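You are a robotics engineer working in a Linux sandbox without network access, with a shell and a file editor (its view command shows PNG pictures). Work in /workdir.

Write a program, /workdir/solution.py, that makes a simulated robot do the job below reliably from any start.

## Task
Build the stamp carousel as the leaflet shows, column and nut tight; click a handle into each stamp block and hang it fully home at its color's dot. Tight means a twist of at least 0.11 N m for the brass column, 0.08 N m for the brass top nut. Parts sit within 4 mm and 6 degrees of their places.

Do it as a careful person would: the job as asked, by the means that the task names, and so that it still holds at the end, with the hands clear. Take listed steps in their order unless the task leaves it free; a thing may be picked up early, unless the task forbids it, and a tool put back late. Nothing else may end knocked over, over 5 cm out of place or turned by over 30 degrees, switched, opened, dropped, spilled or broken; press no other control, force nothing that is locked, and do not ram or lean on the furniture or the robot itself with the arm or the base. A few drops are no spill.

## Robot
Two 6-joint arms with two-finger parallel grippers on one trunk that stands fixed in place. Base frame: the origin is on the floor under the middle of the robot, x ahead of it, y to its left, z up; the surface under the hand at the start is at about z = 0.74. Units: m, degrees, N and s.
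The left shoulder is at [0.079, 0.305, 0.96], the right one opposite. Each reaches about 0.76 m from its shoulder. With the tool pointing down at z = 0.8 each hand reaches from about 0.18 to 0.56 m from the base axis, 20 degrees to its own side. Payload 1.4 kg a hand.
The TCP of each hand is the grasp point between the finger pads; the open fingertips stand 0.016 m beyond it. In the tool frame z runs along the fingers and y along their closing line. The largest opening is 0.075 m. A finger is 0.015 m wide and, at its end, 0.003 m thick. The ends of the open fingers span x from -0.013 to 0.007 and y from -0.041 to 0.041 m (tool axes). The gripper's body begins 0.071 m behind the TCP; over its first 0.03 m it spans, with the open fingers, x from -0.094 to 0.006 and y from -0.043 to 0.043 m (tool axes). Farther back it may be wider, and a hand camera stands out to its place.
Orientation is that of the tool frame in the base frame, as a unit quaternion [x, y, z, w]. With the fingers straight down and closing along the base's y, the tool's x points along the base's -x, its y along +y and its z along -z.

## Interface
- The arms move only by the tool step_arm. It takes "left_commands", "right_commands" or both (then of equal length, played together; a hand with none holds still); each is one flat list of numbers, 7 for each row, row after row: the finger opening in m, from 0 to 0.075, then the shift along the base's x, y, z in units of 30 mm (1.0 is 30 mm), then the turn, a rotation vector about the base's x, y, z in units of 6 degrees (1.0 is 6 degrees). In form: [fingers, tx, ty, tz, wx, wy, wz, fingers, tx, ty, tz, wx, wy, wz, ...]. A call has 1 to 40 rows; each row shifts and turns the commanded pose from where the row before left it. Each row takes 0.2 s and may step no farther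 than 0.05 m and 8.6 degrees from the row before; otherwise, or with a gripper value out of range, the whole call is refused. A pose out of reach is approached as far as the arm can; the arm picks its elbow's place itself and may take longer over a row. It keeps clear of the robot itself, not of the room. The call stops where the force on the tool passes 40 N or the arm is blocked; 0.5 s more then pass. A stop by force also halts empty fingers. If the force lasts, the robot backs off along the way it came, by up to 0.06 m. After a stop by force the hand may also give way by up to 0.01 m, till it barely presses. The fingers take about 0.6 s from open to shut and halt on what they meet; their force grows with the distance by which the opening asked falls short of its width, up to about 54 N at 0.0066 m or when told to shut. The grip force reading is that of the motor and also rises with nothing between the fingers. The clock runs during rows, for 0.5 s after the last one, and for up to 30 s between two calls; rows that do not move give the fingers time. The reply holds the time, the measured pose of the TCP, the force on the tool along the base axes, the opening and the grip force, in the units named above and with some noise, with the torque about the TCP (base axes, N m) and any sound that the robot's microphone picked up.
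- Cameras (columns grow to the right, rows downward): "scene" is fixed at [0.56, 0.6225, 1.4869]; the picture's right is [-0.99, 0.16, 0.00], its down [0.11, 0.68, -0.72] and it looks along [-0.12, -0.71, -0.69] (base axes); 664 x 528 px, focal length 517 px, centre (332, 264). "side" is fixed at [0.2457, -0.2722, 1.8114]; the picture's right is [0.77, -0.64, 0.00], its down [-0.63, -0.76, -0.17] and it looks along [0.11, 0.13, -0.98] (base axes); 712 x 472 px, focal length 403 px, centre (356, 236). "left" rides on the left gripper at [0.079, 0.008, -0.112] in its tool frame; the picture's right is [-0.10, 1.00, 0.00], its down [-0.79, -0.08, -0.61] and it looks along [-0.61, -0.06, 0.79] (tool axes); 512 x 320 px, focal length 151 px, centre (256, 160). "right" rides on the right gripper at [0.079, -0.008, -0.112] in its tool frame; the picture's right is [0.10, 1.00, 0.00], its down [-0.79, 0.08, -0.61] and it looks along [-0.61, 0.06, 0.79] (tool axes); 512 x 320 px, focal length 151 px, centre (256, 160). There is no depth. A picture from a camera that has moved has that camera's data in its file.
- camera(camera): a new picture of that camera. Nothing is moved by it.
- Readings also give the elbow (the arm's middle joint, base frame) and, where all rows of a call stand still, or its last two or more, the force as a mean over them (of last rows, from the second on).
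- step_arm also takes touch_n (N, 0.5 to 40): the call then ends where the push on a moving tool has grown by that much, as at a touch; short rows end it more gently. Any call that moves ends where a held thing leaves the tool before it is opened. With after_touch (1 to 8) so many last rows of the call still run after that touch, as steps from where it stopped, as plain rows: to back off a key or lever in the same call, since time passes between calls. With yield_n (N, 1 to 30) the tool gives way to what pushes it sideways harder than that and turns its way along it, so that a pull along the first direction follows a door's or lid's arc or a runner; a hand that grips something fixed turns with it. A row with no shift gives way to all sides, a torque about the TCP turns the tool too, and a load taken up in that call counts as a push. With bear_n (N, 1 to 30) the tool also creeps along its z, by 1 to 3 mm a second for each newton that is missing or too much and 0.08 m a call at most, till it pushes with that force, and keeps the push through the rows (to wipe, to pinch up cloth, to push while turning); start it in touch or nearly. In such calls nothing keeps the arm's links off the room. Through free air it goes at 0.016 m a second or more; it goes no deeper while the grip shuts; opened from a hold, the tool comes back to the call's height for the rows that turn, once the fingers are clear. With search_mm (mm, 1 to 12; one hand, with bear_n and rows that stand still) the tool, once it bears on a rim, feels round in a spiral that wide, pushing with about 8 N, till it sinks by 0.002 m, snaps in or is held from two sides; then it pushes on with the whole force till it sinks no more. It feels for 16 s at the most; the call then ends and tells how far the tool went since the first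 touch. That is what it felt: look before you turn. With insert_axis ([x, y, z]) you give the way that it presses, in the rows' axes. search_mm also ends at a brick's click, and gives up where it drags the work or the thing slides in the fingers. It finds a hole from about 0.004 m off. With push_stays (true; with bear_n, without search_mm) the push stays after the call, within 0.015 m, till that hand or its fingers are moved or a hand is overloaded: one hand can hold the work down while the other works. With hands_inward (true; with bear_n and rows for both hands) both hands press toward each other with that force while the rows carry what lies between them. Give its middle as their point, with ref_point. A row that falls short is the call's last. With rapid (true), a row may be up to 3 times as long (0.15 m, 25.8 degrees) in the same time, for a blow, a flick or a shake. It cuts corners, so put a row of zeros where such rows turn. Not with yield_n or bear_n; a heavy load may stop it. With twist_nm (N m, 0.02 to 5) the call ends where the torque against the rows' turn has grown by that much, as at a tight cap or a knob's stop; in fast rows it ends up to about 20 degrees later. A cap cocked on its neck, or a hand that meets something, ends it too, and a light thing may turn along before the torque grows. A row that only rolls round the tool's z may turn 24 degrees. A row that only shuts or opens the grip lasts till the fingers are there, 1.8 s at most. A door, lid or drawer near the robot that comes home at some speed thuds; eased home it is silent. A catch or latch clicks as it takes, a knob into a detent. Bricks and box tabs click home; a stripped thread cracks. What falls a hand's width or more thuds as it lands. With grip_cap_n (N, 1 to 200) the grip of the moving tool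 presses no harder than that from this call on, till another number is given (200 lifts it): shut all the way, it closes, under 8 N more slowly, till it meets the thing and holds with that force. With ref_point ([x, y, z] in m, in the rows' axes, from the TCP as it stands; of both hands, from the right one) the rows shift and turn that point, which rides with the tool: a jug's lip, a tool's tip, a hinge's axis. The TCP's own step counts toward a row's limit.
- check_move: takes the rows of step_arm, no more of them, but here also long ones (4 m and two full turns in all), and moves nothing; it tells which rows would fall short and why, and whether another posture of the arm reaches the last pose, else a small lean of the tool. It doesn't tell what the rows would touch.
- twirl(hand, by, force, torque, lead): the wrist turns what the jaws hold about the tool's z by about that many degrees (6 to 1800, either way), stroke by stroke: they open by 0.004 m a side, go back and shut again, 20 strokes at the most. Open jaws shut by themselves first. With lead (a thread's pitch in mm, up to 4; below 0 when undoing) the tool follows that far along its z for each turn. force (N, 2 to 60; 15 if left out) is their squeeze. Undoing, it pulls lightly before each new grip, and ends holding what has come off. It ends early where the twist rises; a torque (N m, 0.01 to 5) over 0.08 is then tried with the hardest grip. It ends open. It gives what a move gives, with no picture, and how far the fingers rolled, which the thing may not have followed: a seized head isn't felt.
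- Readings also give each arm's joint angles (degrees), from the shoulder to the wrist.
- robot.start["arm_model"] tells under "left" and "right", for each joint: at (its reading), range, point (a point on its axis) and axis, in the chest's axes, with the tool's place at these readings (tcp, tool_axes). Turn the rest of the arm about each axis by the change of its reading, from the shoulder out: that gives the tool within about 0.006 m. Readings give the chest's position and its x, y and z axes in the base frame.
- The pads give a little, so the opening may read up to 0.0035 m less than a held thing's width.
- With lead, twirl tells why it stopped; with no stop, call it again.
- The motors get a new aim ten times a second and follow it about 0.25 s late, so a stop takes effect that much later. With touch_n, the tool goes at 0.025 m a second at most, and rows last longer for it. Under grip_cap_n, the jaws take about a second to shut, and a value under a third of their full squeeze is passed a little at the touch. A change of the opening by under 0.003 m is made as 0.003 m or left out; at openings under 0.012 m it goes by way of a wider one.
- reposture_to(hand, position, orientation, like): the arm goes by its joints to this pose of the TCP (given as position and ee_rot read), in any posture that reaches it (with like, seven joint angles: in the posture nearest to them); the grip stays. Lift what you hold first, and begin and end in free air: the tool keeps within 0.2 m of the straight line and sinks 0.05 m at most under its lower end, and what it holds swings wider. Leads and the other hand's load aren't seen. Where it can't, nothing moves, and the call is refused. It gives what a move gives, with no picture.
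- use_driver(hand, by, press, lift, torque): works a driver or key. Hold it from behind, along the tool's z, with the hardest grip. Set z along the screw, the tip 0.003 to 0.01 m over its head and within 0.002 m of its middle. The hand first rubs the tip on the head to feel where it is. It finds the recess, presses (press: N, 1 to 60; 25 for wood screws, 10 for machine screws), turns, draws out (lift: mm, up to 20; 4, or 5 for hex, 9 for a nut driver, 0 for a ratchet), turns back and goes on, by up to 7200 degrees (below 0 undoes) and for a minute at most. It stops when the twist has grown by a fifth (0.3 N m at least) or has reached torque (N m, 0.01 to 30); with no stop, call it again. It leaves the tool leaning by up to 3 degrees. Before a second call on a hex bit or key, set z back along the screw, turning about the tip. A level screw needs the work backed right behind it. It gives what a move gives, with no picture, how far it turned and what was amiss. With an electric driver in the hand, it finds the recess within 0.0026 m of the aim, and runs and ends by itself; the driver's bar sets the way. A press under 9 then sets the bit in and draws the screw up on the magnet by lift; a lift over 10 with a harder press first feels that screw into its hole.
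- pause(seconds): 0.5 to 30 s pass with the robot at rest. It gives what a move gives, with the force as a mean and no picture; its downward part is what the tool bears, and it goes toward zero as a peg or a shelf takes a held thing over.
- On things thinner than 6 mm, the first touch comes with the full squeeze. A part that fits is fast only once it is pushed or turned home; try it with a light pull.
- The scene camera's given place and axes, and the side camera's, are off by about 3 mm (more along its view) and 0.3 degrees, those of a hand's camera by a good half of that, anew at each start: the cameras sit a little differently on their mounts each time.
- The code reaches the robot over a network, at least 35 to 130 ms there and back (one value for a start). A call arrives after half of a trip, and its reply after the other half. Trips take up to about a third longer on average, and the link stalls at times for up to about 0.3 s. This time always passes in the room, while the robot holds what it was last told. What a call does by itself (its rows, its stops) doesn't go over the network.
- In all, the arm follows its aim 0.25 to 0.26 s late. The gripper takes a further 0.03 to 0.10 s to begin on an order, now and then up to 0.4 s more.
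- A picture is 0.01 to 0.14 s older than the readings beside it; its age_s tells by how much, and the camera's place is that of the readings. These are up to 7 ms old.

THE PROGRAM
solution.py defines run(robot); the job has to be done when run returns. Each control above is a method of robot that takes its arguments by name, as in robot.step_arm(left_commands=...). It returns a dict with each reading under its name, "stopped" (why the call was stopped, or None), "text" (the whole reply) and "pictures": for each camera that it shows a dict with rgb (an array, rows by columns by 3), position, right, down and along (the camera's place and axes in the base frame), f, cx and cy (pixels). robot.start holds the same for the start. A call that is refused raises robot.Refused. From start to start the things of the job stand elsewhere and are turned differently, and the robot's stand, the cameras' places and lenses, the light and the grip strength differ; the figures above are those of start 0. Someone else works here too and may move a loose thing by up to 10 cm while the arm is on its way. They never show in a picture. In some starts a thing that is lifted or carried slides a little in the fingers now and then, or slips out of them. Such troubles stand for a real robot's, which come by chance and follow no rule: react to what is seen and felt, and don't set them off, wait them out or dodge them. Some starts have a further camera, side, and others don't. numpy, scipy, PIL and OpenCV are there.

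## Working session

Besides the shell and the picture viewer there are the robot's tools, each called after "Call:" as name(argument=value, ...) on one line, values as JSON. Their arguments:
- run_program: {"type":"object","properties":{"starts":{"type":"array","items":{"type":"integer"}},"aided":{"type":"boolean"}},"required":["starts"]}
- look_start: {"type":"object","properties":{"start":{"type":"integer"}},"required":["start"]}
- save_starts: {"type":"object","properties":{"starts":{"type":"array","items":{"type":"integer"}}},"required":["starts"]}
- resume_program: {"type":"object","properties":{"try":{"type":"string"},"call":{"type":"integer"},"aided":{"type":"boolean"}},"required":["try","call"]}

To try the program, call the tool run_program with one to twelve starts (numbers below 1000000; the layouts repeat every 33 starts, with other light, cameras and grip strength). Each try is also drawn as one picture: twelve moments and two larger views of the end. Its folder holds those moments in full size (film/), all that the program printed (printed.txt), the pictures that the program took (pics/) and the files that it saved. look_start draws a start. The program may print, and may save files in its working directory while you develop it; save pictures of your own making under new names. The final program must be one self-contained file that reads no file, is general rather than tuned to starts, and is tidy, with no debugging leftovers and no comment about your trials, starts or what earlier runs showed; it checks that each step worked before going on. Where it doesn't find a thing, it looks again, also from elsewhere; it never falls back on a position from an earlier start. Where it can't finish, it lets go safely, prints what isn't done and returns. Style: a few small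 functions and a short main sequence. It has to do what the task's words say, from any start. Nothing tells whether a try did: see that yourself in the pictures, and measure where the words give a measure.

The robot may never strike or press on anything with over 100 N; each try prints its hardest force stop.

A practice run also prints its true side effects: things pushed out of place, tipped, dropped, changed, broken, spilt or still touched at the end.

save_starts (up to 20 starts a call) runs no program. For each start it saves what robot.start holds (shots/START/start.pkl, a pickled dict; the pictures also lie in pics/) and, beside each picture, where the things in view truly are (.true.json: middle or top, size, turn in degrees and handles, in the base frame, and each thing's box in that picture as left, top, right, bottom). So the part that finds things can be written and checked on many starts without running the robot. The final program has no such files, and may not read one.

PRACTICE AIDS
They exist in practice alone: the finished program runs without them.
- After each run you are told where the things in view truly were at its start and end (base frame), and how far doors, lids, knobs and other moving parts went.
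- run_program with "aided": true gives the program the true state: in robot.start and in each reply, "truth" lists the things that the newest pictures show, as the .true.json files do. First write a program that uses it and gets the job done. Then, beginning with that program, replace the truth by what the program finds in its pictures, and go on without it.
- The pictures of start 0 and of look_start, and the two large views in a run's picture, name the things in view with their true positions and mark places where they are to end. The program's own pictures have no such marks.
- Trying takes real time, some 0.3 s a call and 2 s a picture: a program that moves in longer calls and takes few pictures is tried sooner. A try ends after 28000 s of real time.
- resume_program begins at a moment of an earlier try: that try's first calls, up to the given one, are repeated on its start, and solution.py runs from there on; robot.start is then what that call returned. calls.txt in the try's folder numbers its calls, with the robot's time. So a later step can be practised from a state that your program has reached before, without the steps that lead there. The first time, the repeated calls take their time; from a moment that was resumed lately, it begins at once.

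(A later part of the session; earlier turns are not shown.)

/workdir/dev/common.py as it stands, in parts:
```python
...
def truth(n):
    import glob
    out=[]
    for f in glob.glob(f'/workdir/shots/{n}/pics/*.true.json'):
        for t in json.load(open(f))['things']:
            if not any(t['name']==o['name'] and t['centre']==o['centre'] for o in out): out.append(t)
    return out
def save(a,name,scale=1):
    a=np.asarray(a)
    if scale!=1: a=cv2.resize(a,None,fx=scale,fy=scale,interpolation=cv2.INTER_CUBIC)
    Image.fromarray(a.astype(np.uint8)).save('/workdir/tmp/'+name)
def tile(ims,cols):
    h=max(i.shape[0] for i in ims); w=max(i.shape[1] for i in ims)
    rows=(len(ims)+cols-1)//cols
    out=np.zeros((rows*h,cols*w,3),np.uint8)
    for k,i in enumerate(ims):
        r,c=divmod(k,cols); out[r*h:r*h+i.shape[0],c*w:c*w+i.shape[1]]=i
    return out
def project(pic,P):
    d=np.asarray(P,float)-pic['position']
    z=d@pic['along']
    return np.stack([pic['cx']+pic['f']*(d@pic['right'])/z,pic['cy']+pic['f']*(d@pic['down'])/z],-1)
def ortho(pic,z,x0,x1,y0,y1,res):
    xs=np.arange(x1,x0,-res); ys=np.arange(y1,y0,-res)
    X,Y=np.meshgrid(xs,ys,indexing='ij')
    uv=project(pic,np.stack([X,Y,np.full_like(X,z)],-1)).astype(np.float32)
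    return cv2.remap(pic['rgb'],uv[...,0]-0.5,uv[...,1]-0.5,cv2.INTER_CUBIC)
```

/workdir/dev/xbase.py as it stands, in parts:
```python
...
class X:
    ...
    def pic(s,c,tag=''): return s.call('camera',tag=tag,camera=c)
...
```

Call:
run_program(starts=[0], aided=true)

```text
start 0: the program ran to its end; ended at 66 s after 91 calls; force stops 0; side effects: none; picture: runs/003_start0/film.png
truly, at the start (base frame, m): carousel foot middle [0.411, -0.119, 0.755], turned 92.0 degrees; slotted wheel middle [0.576, -0.345, 0.751], turned -180.0 degrees; red stamp block middle [0.566, 0.105, 0.75], turned -48.0 degrees; orange stamp block middle [0.419, 0.223, 0.75], turned -15.0 degrees; yellow stamp block middle [0.485, 0.044, 0.75], turned -45.0 degrees; green stamp block middle [0.326, 0.028, 0.75], turned -67.0 degrees; blue stamp block middle [0.478, 0.119, 0.75], turned -121.0 degrees; purple stamp block middle [0.573, 0.261, 0.75], turned -67.0 degrees; brass column middle [0.581, -0.061, 0.754], turned -106.0 degrees; brass top nut middle [0.39, -0.495, 0.752], turned 110.0 degrees; stamp handle middle [0.279, -0.242, 0.752], turned 129.0 degrees; stamp handle middle [0.354, -0.36, 0.774], turned -90.0 degrees; stamp handle middle [0.265, -0.362, 0.752], turned -156.0 degrees; stamp handle middle [0.366, -0.22, 0.752], turned 129.0 degrees; stamp handle middle [0.41, -0.36, 0.774], turned -90.0 degrees; stamp handle middle [0.41, -0.415, 0.774], turned -90.0 degrees
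truly, at the end (base frame, m): carousel foot middle [0.411, -0.119, 0.755], turned 92.0 degrees; slotted wheel middle [0.576, -0.345, 0.751], turned -180.0 degrees; red stamp block middle [0.566, 0.105, 0.75], turned -48.0 degrees; orange stamp block middle [0.419, 0.223, 0.75], turned -15.0 degrees; yellow stamp block middle [0.485, 0.044, 0.75], turned -45.0 degrees; green stamp block middle [0.326, 0.028, 0.75], turned -67.0 degrees; blue stamp block middle [0.478, 0.119, 0.75], turned -121.0 degrees; purple stamp block middle [0.573, 0.261, 0.75], turned -67.0 degrees; brass column middle [0.581, -0.061, 0.754], turned -106.0 degrees; brass top nut middle [0.39, -0.495, 0.752], turned 110.0 degrees; stamp handle middle [0.279, -0.242, 0.752], turned 129.0 degrees; stamp handle middle [0.354, -0.36, 0.774], turned -90.0 degrees; stamp handle middle [0.265, -0.362, 0.752], turned -156.0 degrees; stamp handle middle [0.366, -0.22, 0.752], turned 129.0 degrees; stamp handle middle [0.41, -0.36, 0.774], turned -90.0 degrees; stamp handle middle [0.41, -0.415, 0.774], turned -90.0 degrees
 1: joint 4 at its end (1 is at the shoulder); short by 0.252 m and 0.0 degrees; no clear posture reaches the last pose from here)', 'truth': [{'name': 'carousel foot', 'centre': [0.411, -0.119, 0.755], 'size': [0.124, 0.124, 0.03], 'yaw': 92.0, 'tilt': 0, 'foot_top_z': [0.74, 0.77]}, {'name': 'slotted wheel', 'centre': [0.576, -0.345, 0.751], 'size': [0.152, 0.15, 0.022], 'yaw': -180.0, 'tilt': 0, 'foot_top_z': [0.74, 0.762]}, {'name': 'red stamp block', 'centre': [0.566, 0.105, 0.75], 'size': [0.038, 0.038, 0.021], 'yaw': -48.0, 'tilt': 0, 'foot_top_z': [0.74, 0.761]}, {'name': 'orange stamp block', 'centre': [0.419, 0.223, 0.75], 'size': [0.038, 0.038, 0.021], 'yaw': -15.0, 'tilt':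 0, 'foot_top_z': [0.74, 0.761]}, {'name': 'yellow stamp block', 'centre': [0.485, 0.044, 0.75], 'size': [0.038, 0.038, 0.021], 'yaw': -45.0, 'tilt': 0, 'foot_top_z': [0.74, 0.761]}, {'name': 'green stamp block', 'centre': [0.326, 0.028, 0.75], 'size': [0.038, 0.038, 0.021], 'yaw': -67.0, 'tilt': 0, 'foot_top_z': [0.74, 0.761]}, {'name': 'blue stamp block', 'centre': [0.478, 0.119, 0.75], 'size': [0.038, 0.038, 0.021], 'yaw': -121.0, 'tilt': 0, 'foot_top_z': [0.74, 0.761]}, {'name': 'purple stamp block', 'centre': [0.573, 0.261, 0.75], 'size': [0.038, 0.038, 0.021], 'yaw': -67.0, 'tilt': 0, 'foot_top_z': [0.74, 0.761]}, {'name': 'brass column', 'centre': [0.581, -0.061, 0.754], 'size': [0.03, 0.03, 0.117], 'yaw': -106.0, 'tilt': 91, 'foot_top_z': [0.737, 0.77]}, {'name': 'brass top nut', 'centre': [0.39, -0.495, 0.752], 'size': [0.026, 0.026, 0.024], 'yaw': 110.0, 'tilt': 0, 'foot_top_z': [0.74, 0.764]}, {'name': 'stamp handle', 'centre': [0.279, -0.242, 0.752], 'size': [0.025, 0.025, 0.059], 'yaw': 129.0, 'tilt': 90, 'foot_top_z': [0.74, 0.765]}, {'name': 'stamp handle', 'centre': [0.354, -0.36, 0.774], 'size': [0.025, 0.025, 0.059], 'yaw': -90.0, 'tilt': 0, 'foot_top_z': [0.745, 0.804]}, {'name': 'stamp handle', 'centre': [0.265, -0.362, 0.752], 'size': [0.025, 0.025, 0.059], 'yaw': -156.0, 'tilt': 90, 'foot_top_z': [0.74, 0.765]}, {'name': 'stamp handle', 'centre': [0.366, -0.22, 0.752], 'size': [0.025, 0.025, 0.059], 'yaw': 129.0, 'tilt': 90, 'foot_top_z': [0.74, 0.765]}, {'name': 'stamp handle', 'centre': [0.41, -0.36, 0.774], 'size': [0.025, 0.025, 0.059], 'yaw': -90.0, 'tilt': 0, 'foot_top_z': [0.745, 0.804]}, {'name': 'stamp handle', 'centre': [0.41, -0.415, 0.774], 'size': [0.025, 0.025, 0.059], 'yaw': -90.0, 'tilt': 0, 'foot_top_z': [0.745, 0.804]}], 'pictures':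 {}}
```

```bash
cd /workdir; ls runs/003_start0 runs/003_start0/pics | head -30; cut -c1-260 runs/003_start0/printed.txt | head -90; head -5 runs/003_start0/calls.txt | cut -c1-200
```

```text
runs/003_start0:
calls.txt
film
film.png
log.pkl
pics
printed.txt
solution.py

runs/003_start0/pics:
000_left.json
000_left.png
000_right.json
000_right.png
000_scene.json
000_scene.png
000_side.json
000_side.png
002_right.json
002_right.png
004_scene.json
004_scene.png
005_side.json
005_side.png
007_right.json
007_right.png
008_scene.json
008_scene.png
010_right.json
010_right.png
 t=1.2 right at [ 0.3007 -0.2989  0.9532] err [0.7 1.1 3.2] [ 0.1 -0.5 -0.2] F [-0.5, 0.3, 1.1] T [-0.01, 0.0, -0.01] w 0.0749 0.0 q [0.2, 2.7, 0.0, 107.9, 69.0, 89.9, 0.3] stop None
1.2539093494415283 dict_keys(['stopped', 'text', 'time_s', 'left_position', 'left_ee_rot', 'left_ft_force', 'left_ft_torque', 'left_grip_width', 'left_gripper_force', 'left_joint angles', 'left_elbow', 'right_position', 'right_ee_rot', 'right_ft_force', 'right
time_s: 1.2
left_position: [0.3081, 0.3737, 0.9493]
left_ee_rot: [0.002, 1.0, 0.004, -0.006]
left_ft_force: [0.4, -0.5, 0.4]
left_ft_torque: [0.0, 0.0, 0.0]
left_grip_width: 0.0749
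left_gripper_force: 0.0
left_joint angles: [-13.8, 7.3, 0.0, 103.9, 69.4, 90.6, -14.0]
left_elbow: [0.112, 0.3131, 1.222]
right_position: [0.3007, -0.2989, 0.9532]
right_ee_rot: [0.002, 1.0, 0.001, 0.004]
right_ft_force: [-0.5, 0.3, 1.1]
right_ft_torque: [-0.01, 0.0, -0.01]
right_grip_width: 0.0749
right_gripper_force: 0.0
right_joint angles: [0.2, 2.7, 0.0, 107.9, 69.0, 89.9, 0.3]
right_elbow: [0.0921, -0.3, 1.224]
right joints allow a turn about the tool's z of: [120.0, -120.0]
chest position: [0.0, 0.0, 0.9598]
chest axes: [[1.0, 0.0, 0.0], [0.0, 1.0, 0.0], [0.0, 0.0, 1.0]]
0.9897472858428955 dict_keys(['stopped', 'text', 'taken', 'truth', 'pictures'])
taken
 t=2.8 left at [0.2022 0.4529 0.9799] err [ 2.2  2.9 -0.1] [ 0.3  0.3 -0.1] F [0.5, -0.1, -0.2] T [-0.02, -0.02, 0.02] w 0.0749 0.0 q [-42.1, -5.1, 0.0, 109.5, 75.6, 90.4, -22.3] stop None
 t=5.1 right at [ 0.4    -0.1202  0.8717] err [ 0.  -0.2  1.7] [ 0.3 -0.6 -0.3] F [-1.6, -2.8, -0.2] T [0.0, -0.02, 0.0] w 0.0749 0.1 q [27.0, 37.3, 0.0, 79.7, 62.3, 90.0, 7.3] stop None
 t=6.4 right at [ 0.4015 -0.1192  0.8054] err [1.5 0.8 5.4] [ 0.5 -0.7 -0.3] F [1.2, 0.0, 0.5] T [-0.01, 0.04, 0.0] w 0.0749 0.0 q [27.0, 42.6, 0.0, 86.5, 50.1, 89.9, 7.4] stop None
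 t=8.8 right at [ 0.4005 -0.1218  0.7961] err [ 0.5 -1.8 -3.9] [-0.4  0.6 -0.4] F [1.4, 1.7, -0.1] T [-0.03, 0.0, -0.01] w 0.0749 0.1 q [32.5, 41.6, 0.0, 91.1, 48.1, 90.1, -47.1] stop None
 t=13.1 right at [ 0.3976 -0.1184  0.7959] err [-2.4  1.6 -4.1] [-0.2  0.5  0.5] F [1.9, 1.5, -0.5] T [-0.03, 0.04, 0.03] w 0.0749 0.1 q [22.4, 39.3, 0.0, 95.0, 46.2, 90.0, 61.9] stop None
 t=15.8 right at [ 0.4002 -0.1218  0.8165] err [ 0.2 -1.8 -3.5] [-0.6  0.8 -0.6] F [1.6, 0.3, -0.2] T [0.02, 0.01, -0.05] w 0.0749 0.0 q [28.8, 20.2, 0.0, 122.9, 8.2, 94.8, 8.1] stop None
 t=17.7 right at [ 0.5499 -0.0871  0.8054] err [-0.1  2.9  5.4] [ 0.1 -0.6 -0.2] F [-3.1, -1.8, -1.0] T [0.02, -0.06, -0.04] w 0.0749 0.1 q [23.9, 48.7, 0.0, 78.3, 22.5, 92.2, 3.4] stop None
 t=19.6 right at [ 0.559  -0.0819  0.7931] err [-1.  -1.9  3.1] [ 0.4  0.5 -0.3] F [0.3, -0.8, 1.0] T [0.03, 0.07, -0.03] w 0.0749 0.1 q [27.1, 52.0, 0.0, 76.1, 22.4, 93.3, -33.2] stop None
 t=22.2 right at [ 0.5526 -0.3447  0.8054] err [2.6 0.3 5.4] [-0.5 -1.1  0.3] F [-0.2, 0.7, -0.1] T [0.0, -0.01, -0.04] w 0.0749 0.0 q [-5.2, 47.5, 0.0, 77.8, 33.6, 88.6, -5.3] stop None
 t=23.1 right at [ 0.5694 -0.3437  0.7871] err [-0.6  1.3  2.1] [-0.4 -0.5  0.4] F [-4.7, 0.5, 0.3] T [-0.03, -0.04, 0.0] w 0.0749 0.0 q [-4.9, 53.6, 0.0, 70.8, 35.2, 88.6, -5.1] stop None
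 t=24.4 right at [ 0.5018 -0.342   0.7751] err [ 1.8  3.  -4.9] [-0.3  0.4 -0.1] F [2.7, -0.1, -1.2] T [0.0, 0.03, -0.04] w 0.0749 0.1 q [-5.5, 41.7, 0.0, 96.0, 22.8, 88.4, -5.2] stop None
 t=25.8 right at [ 0.4476 -0.3417  0.856 ] err [-2.4  3.3 -4. ] [0.3 0.5 0.1] F [0.3, -0.3, -1.4] T [0.02, 0.01, 0.01] w 0.0749 0.0 q [-5.6, 40.6, 0.0, 78.0, 61.9, 89.8, -5.7] stop None
 t=27.7 right at [ 0.3889 -0.4918  0.8554] err [-1.1  3.2 -4.6] [0.3 0.6 0.1] F [0.9, 0.6, -0.9] T [-0.01, 0.0, -0.03] w 0.0749 0.0 q [-27.2, 37.5, 0.0, 83.3, 59.8, 90.0, -27.3] stop None
 t=29.0 right at [ 0.3929 -0.4947  0.7902] err [2.9 0.3 5.2] [-0.5 -0.6  0.1] F [-0.3, 0.0, 0.8] T [0.02, 0.01, -0.04] w 0.0749 0.0 q [-27.3, 43.0, 0.0, 89.6, 46.6, 90.1, -27.4] stop None
 t=30.2 right at [ 0.3881 -0.4918  0.8538] err [-1.9  3.2 -6.2] [0.2 0.6 0.2] F [1.3, 0.3, 0.2] T [-0.01, 0.02, 0.02] w 0.0749 0.1 q [-27.2, 37.5, 0.0, 83.7, 59.4, 90.1, -27.4] stop None
 t=31.7 right at [ 0.3792 -0.3905  0.8372] err [-0.8 -0.5 -2.8] [0.2 0.5 0.3] F [1.0, 0.2, 0.1] T [0.03, 0.01, 0.01] w 0.0749 0.0 q [-14.0, 29.7, 0.0, 100.5, 50.3, 89.9, -14.3] stop None
 t=33.6 right at [ 0.3301 -0.2292  0.8375] err [ 0.1  0.8 -2.5] [0.3 0.7 0.3] F [0.5, -1.2, 0.9] T [0.03, 0.04, 0.03] w 0.0749 0.0 q [12.5, 19.7, 0.0, 115.4, 45.5, 89.5, 12.2] stop None
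 t=34.6 right at [ 0.333  -0.2195  0.7934] err [3.  0.5 3.4] [ 0.6 -0.3  0.3] F [0.0, -0.1, 1.3] T [0.04, 0.04, 0.01] w 0.0749 0.1 q [14.1, 25.5, 0.0, 118.9, 35.0, 89.5, 13.8] stop None
 t=37.9 right at [ 0.3295 -0.2212  0.7879] err [-0.5 -1.2 -2.1] [-0.2  0.4 -0.8] F [1.2, 0.0, -0.7] T [0.01, 0.0, -0.06] w 0.0749 0.0 q [24.5, 22.0, 0.0, 126.3, 32.2, 90.0, -64.7] stop None
 t=43.8 right at [ 0.3289 -0.2184  0.7874] err [-1.1  1.6 -2.6] [-0.1  0.4  0.5] F [-0.2, -0.6, -0.6] T [0.02, -0.07, 0.01] w 0.0749 0.0 q [8.0, 17.9, 0.0, 132.6, 30.0, 90.1, 97.5] stop None
 t=47.2 right at [ 0.3303 -0.2196  0.8305] err [0.3 0.4 0.5] [-0.5 -0.4  0. ] F [-0.7, 1.0, 0.0] T [-0.03, 0.02, -0.04] w 0.0749 0.0 q [-0.3, 21.1, 0.0, 121.1, 37.5, 60.4, -0.4] stop None
 t=49.7 right at [ 0.3307 -0.2204  0.8306] err [ 0.7 -0.4  0.6] [ 0.6  0.1 -0.1] F [-1.6, -1.8, 0.4] T [0.06, -0.02, -0.03] w 0.0749 0.0 q [27.0, 32.1, 0.0, 104.4, 58.1, 115.8, 30.6] stop None
 t=52.1 right at [0.3292 0.028  0.7951] err [3.2 0.  5.1] [ 0.2 -0.5 -0.6] F [-1.6, -3.1, 0.4] T [0.0, -0.01, -0.03] w 0.0749 0.0 q [50.6, 52.3, 0.0, 71.3, 55.9, 90.3, 1.2] stop None
 t=53.6 right at [0.3272 0.0253 0.8923] err [ 1.2 -2.7 -7.7] [-1.   0.4 -0.4] F [-2.3, -1.2, -2.5] T [0.03, -0.04, 0.01] w 0.0749 0.1 q [50.6, 48.3, 0.0, 56.4, 76.3, 90.3, 1.0] stop None
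 t=54.4 right at [0.3298 0.028  0.8977] err [ 1.8  0.  -2.3] [-0.3 -0.1 -0.5] F [-1.1, -2.0, -0.5] T [-0.04, -0.03, -0.04] w 0.0749 0.0 q [50.6, 48.3, 0.0, 55.0, 76.9, 90.3, 1.0] stop None
 t=55.2 right at [0.3312 0.0283 0.9003] err [1.2 0.3 0.3] [-0.1 -0.3 -0.4] F [-0.3, -1.4, -0.9] T [-0.04, 0.0, 0.01] w 0.0749 0.0 q [50.5, 48.3, 0.0, 54.3, 77.2, 90.3, 0.9] stop None
 t=56.0 right at [0.3331 0.0291 0.9034] err [1.1 1.1 3.4] [ 0.3 -0.6 -0.3] F [-1.6, -1.9, -1.2] T [-0.02, -0.02, 0.01] w 0.0749 0.0 q [50.3, 48.3, 0.0, 53.5, 77.6, 90.3, 0.7] stop None
 t=56.7 right at [0.3325 0.0299 0.9035] err [2.5 1.9 3.5] [ 0.3 -0.6 -0.2] F [0.1, 0.2, -0.5] T [-0.01, -0.05, 0.0] w 0.0749 0.2 q [50.5, 48.3, 0.0, 53.5, 77.6, 90.3, 0.7] stop None
 t=57.5 right at [0.3313 0.029  0.9022] err [3.3 1.  2.2] [ 0.1 -0.5 -0.1] F [-0.4, 0.2, 0.9] T [-0.02, 0.0, 0.04] w 0.0749 0.0 q [50.6, 48.3, 0.0, 53.9, 77.5, 90.3, 0.7] stop None
 t=58.2 right at [0.3287 0.0273 0.8982] err [ 2.7 -0.7 -1.8] [-0.5  0.  -0.1] F [2.5, 3.3, 0.9] T [-0.02, 0.0, 0.0] w 0.0749 0.0 q [50.6, 48.2, 0.0, 55.0, 77.1, 90.3, 0.8] stop None
 t=59.0 right at [0.3282 0.0265 0.8975] err [ 2.2 -1.5 -4.5] [-0.7  0.2 -0.1] F [0.9, 0.6, -0.6] T [-0.02, 0.0, 0.0] w 0.0749 0.1 q [50.6, 48.3, 0.0, 55.2, 77.2, 90.3, 0.8] stop None
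 t=59.7 right at [0.3276 0.0261 0.8985] err [ 1.6 -1.9 -5.5] [-0.8  0.3 -0.1] F [0.2, -0.1, -1.0] T [-0.01, 0.0, 0.02] w 0.0749 0.0 q [50.7, 48.2, 0.0, 55.0, 77.5, 90.3, 0.8] stop None
 t=60.5 right at [0.3284 0.0265 0.9013] err [ 2.4 -1.5 -4.7] [-0.7  0.2 -0.1] F [-0.3, -0.6, -1.0] T [0.0, -0.03, -0.02] w 0.0749 0.0 q [50.6, 48.2, 0.0, 54.3, 78.0, 90.3, 0.8] stop None
 t=61.2 right at [0.3286 0.0268 0.9014] err [ 2.6 -1.2 -2.6] [-0.6  0.1 -0.1] F [-0.8, -1.3, -1.0] T [-0.01, -0.03, 0.01] w 0.0749 0.0 q [50.7, 48.3, 0.0, 54.3, 78.0, 90.3, 0.8] stop None
 t=62.0 right at [0.329  0.0275 0.9014] err [ 3.  -0.5 -0.6] [-0.4 -0.  -0.1] F [1.8, 1.3, -0.1] T [-0.04, 0.03, -0.03] w 0.0749 0.0 q [50.7, 48.2, 0.0, 54.3, 77.8, 90.3, 0.8] stop None
 t=62.7 right at [0.3284 0.0267 0.8984] err [ 2.4 -1.3 -1.6] [-0.7  0.2 -0.1] F [0.2, 0.2, -0.3] T [-0.03, 0.04, 0.02] w 0.0749 0.0 q [50.6, 48.3, 0.0, 54.9, 77.4, 90.3, 0.8] stop None
 t=63.5 right at [0.3276 0.0275 0.8986] err [ 1.6 -2.5 -1.4] [-0.6  0.1 -0.2] F [0.1, 0.5, -0.9] T [-0.03, -0.02, -0.01] w 0.0749 0.0 q [50.8, 48.2, 0.0, 54.9, 77.4, 90.3, 0.9] stop None
 t=64.2 right at [0.3284 0.0314 0.9024] err [ 2.4 -0.6  2.4] [ 0.1 -0.5 -0.1] F [-1.1, -1.4, -0.8] T [-0.01, 0.0, 0.04] w 0.0749 0.1 q [51.0, 48.3, 0.0, 53.9, 77.6, 90.3, 1.1] stop None
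 t=65.0 right at [0.3286 0.0314 0.9026] err [2.6 1.4 2.6] [ 0.1 -0.5 -0.1] F [0.3, 0.5, 0.7] T [-0.02, -0.02, 0.01] w 0.0749 0.0 q [51.0, 48.2, 0.0, 53.9, 77.5, 90.3, 1.1] stop None
 t=65.8 right at [0.3269 0.0288 0.8983] err [ 0.9  0.8 -1.7] [-0.5  0.  -0.1] F [2.5, 1.5, 0.5] T [0.0, 0.0, 0.02] w 0.0749 0.1 q [50.9, 48.2, 0.0, 55.0, 77.2, 90.3, 1.1] stop None
{'stopped': None, 'text': 'right hand would fall short: row 1 (row 1: joint 4 at its end (1 is at the shoulder); short by 0.252 m and 0.0 degrees; no clear posture reaches the last pose from here)', 'right hand would fall short': 'row 1 (row 1: joint 4 at its 
1 1.2 s step_arm
2 1.3 s camera
3 2.8 s step_arm
4 2.9 s camera
5 2.9 s camera
```

```bash
cd /workdir/dev; cat >> common.py <<'E'
def load(run):
    import glob
    return pickle.load(open(glob.glob(f'/workdir/runs/{run}*/log.pkl')[0],'rb'))
def pics(log,cam):
    out=[]; last=None
    for n,k,r in log:
        if 'left_position' in r: last=r
        if cam in r.get('pictures',{}): out.append((r['pictures'][cam],last,k,r))
    return out
E
python3 -c "
from common import *
L=load('003'); P=pics(L,'right')
ims=[p[0]['rgb'].copy() for p in P]
for i,im in enumerate(ims): cv2.putText(im,str(i),(3,20),0,0.7,(255,255,255),2)
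save(tile(ims[2:22],4),'a.png')
"
```

```text
(no output)
```

View /workdir/tmp/a.png

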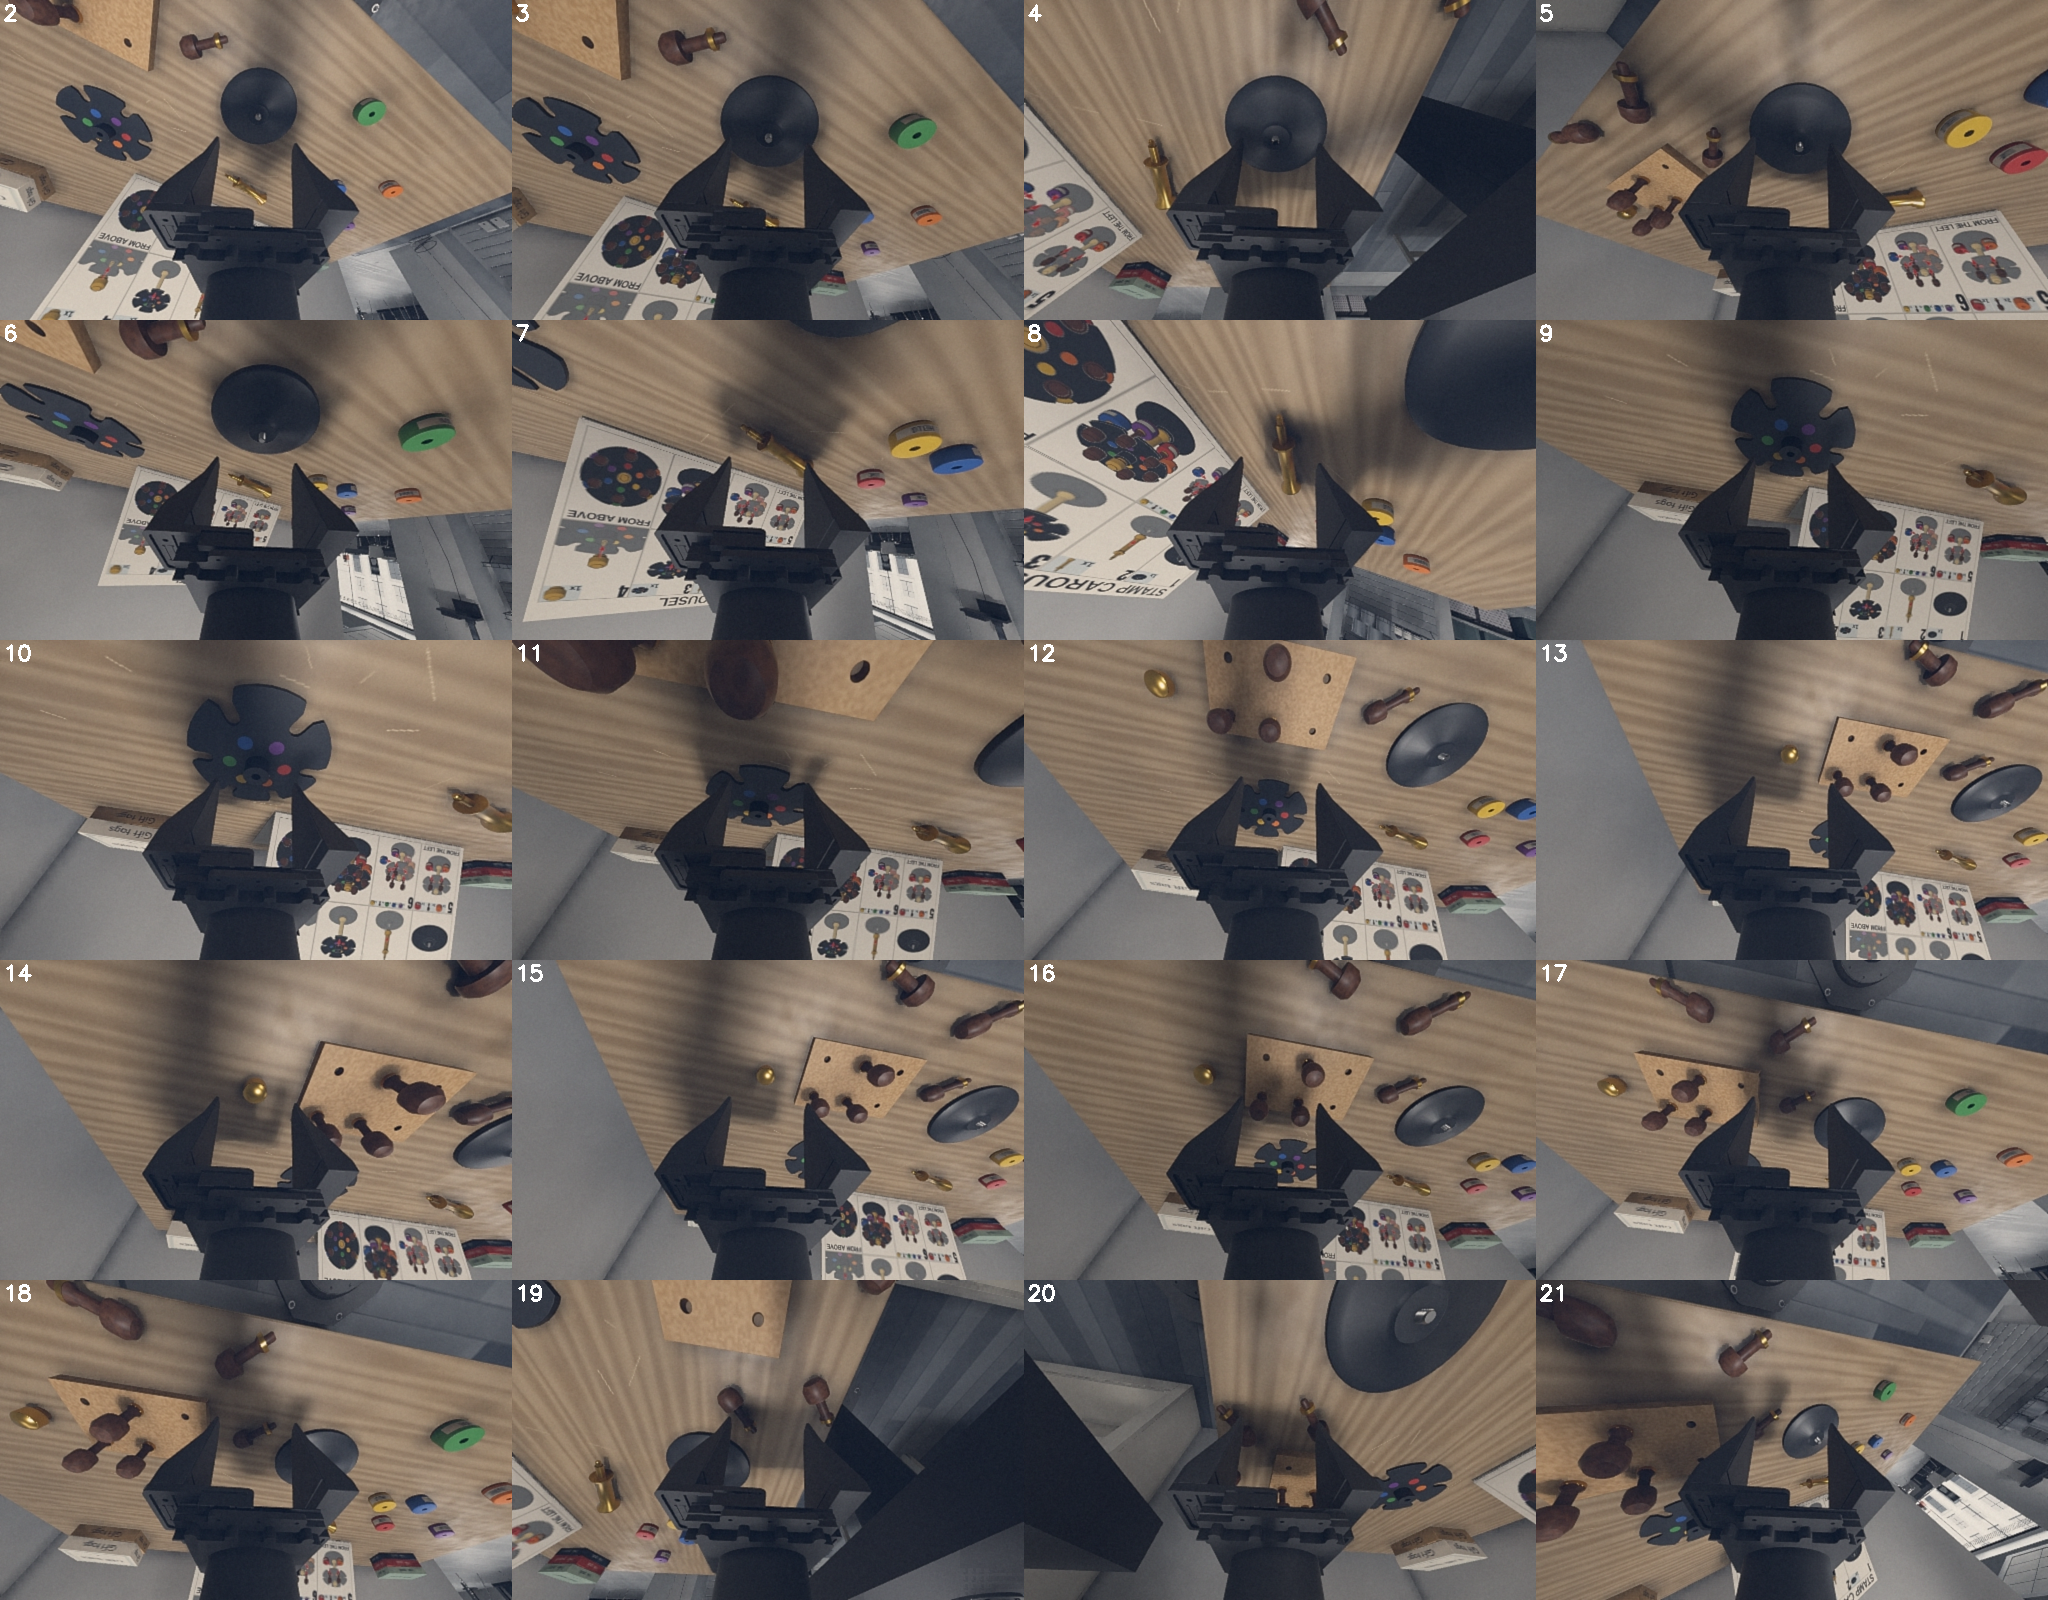

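```bash
cd /workdir/dev; cat >> common.py <<'E'
def recam(pic,P,half,n=400,up=(0,0,1),interp=cv2.INTER_CUBIC):
    """virtual camera looking straight at P; half = half width in m at P"""
    P=np.asarray(P,float); a=P-pic['position']; a/=np.linalg.norm(a)
    r=np.cross(a,up); r/=np.linalg.norm(r); d=np.cross(a,r)
    s=(np.arange(n)+.5)/n*2*half-half
    Q=P+s[None,:,None]*r+s[:,None,None]*d
    uv=project(pic,Q).astype(np.float32)
    return cv2.remap(pic['rgb'],uv[...,0]-0.5,uv[...,1]-0.5,interp)
def ray(pic,u,v):
    d=pic['along']+(u-pic['cx'])/pic['f']*pic['right']+(v-pic['cy'])/pic['f']*pic['down']
    return d/np.linalg.norm(d)
def onz(pic,u,v,z):
    d=ray(pic,u,v); return pic['position']+d*(z-pic['position'][2])/d[2]
def gam(im,g=0.7): return (255*(im/255.)**g).astype(np.uint8)
E
python3 -c "
from common import *
L=load('003'); P=[p[0] for p in pics(L,'right')]
ims=[]
for i,u,v,z,h in [(3,180,46,.752,.04),(18,225,75,.752,.04),(14,400,130,.775,.04),(4,135,172,.754,.07),(8,263,132,.754,.07),(7,262,128,.754,.07),(20,400,38,.76,.07),(6,265,100,.76,.07),(10,258,110,.75,.08),(14,256,130,.752,.025),(12,135,42,.752,.025),(6,428,112,.75,.03)]:
    ims.append(gam(recam(P[i],onz(P[i],u,v,z),h,450)))
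save(tile(ims,4),'a.png')
"
```

```text
(no output)
```

View /workdir/tmp/a.png

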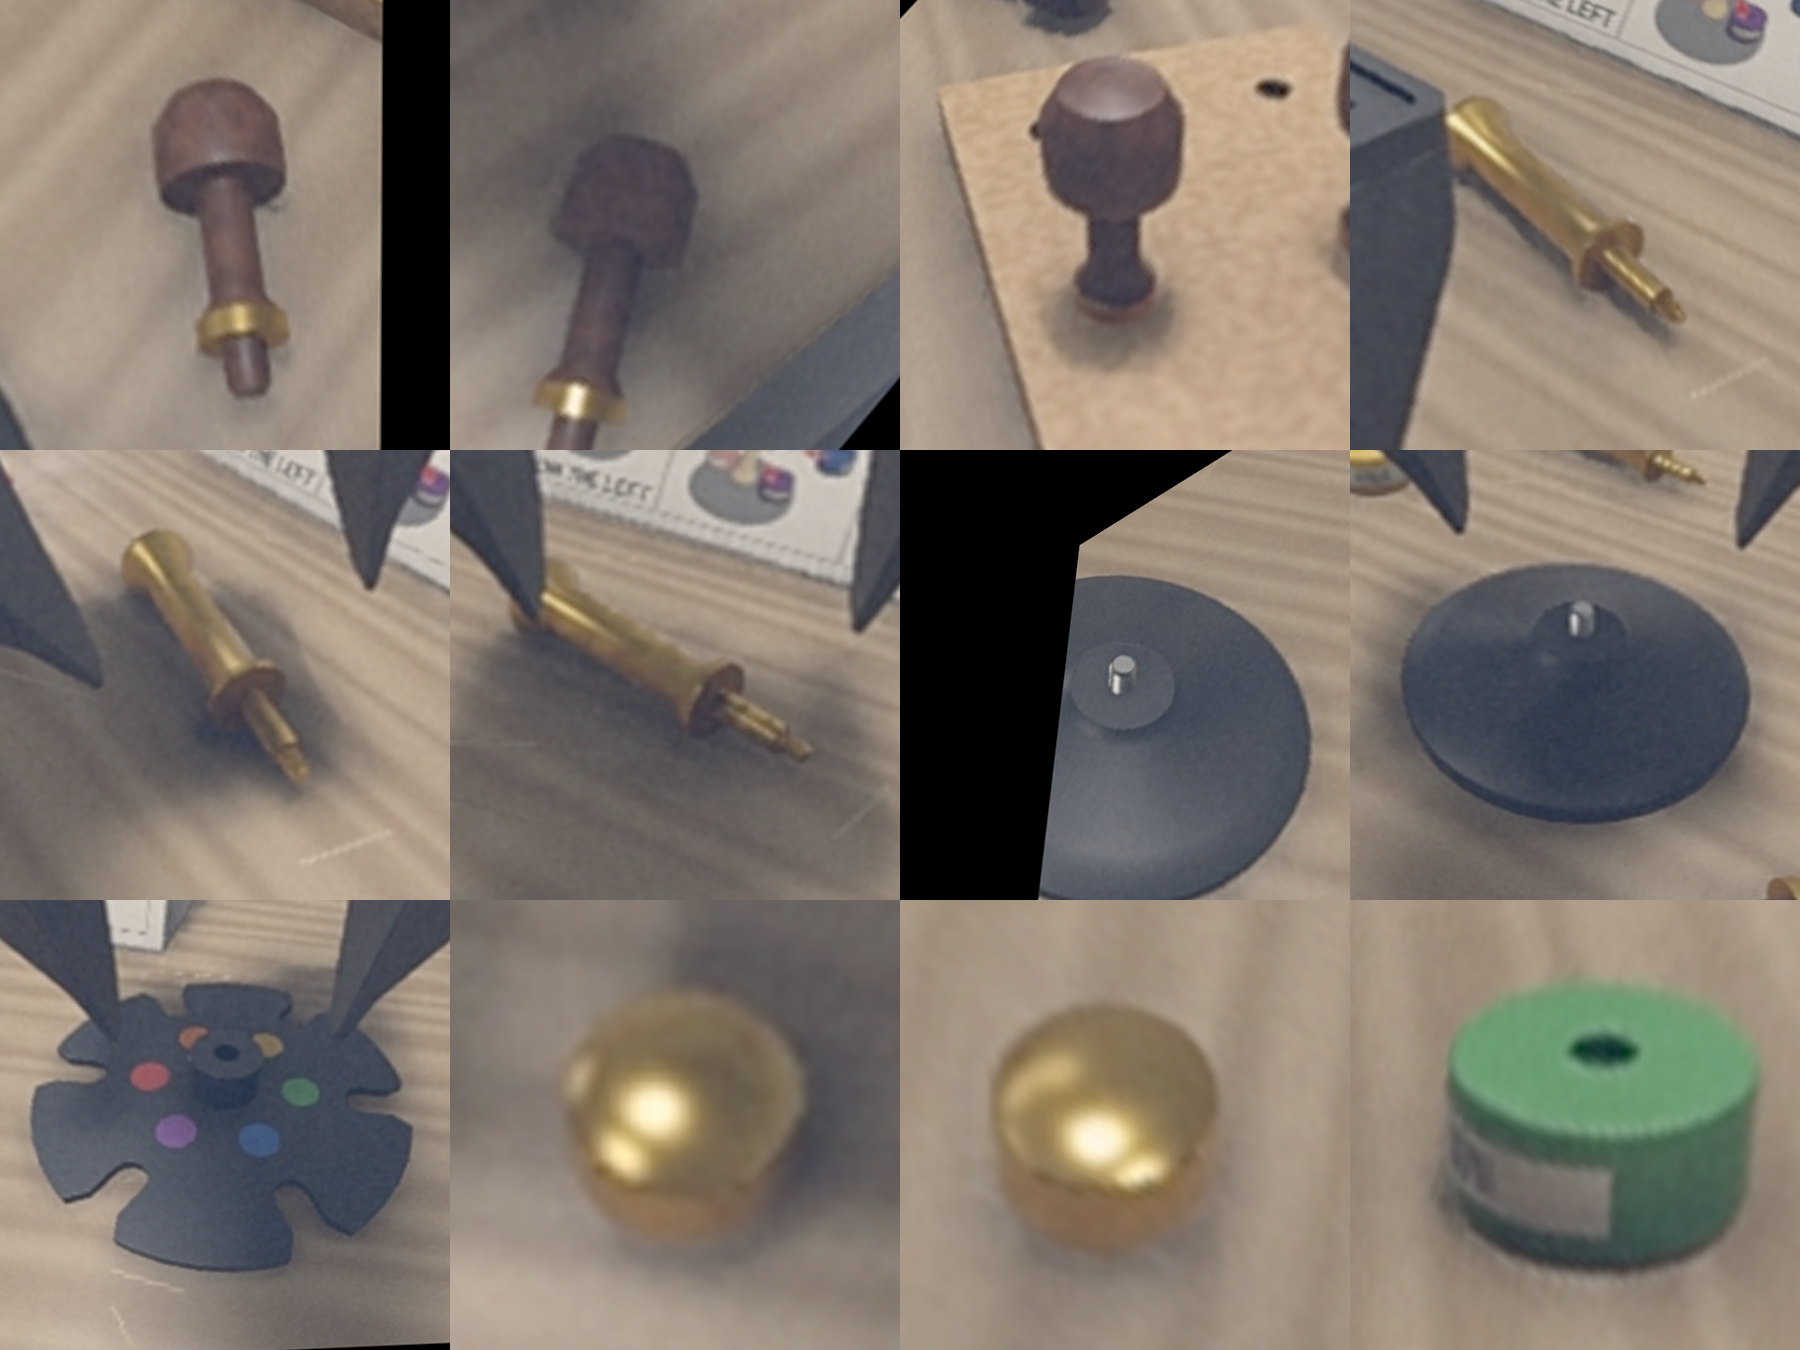

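```bash
cd /workdir/dev; python3 -c "
from common import *
L=load('003'); P=[p[0] for p in pics(L,'right')]; S=[p[0] for p in pics(L,'scene')]; D=[p[0] for p in pics(L,'side')]
ims=[]
for p in [S[1],D[1],P[2],P[4],P[13],P[17]]:
    im=ortho(p,0.74,0.2,0.75,-0.6,0.3,0.001)
    for t in truth(0):
        c=t['centre']; q=np.array([c[0],c[1],t['foot_top_z'][1] if t['tilt']==0 else c[2]]); d=q-p['position']; q=p['position']+d*(0.74-p['position'][2])/d[2]
        cv2.circle(im,(int((0.3-q[1])*1000),int((0.75-q[0])*1000)),2,(0,255,255),-1)
    ims.append(im)
save(tile(ims,2),'a.png')
"
```

```text
(no output)
```

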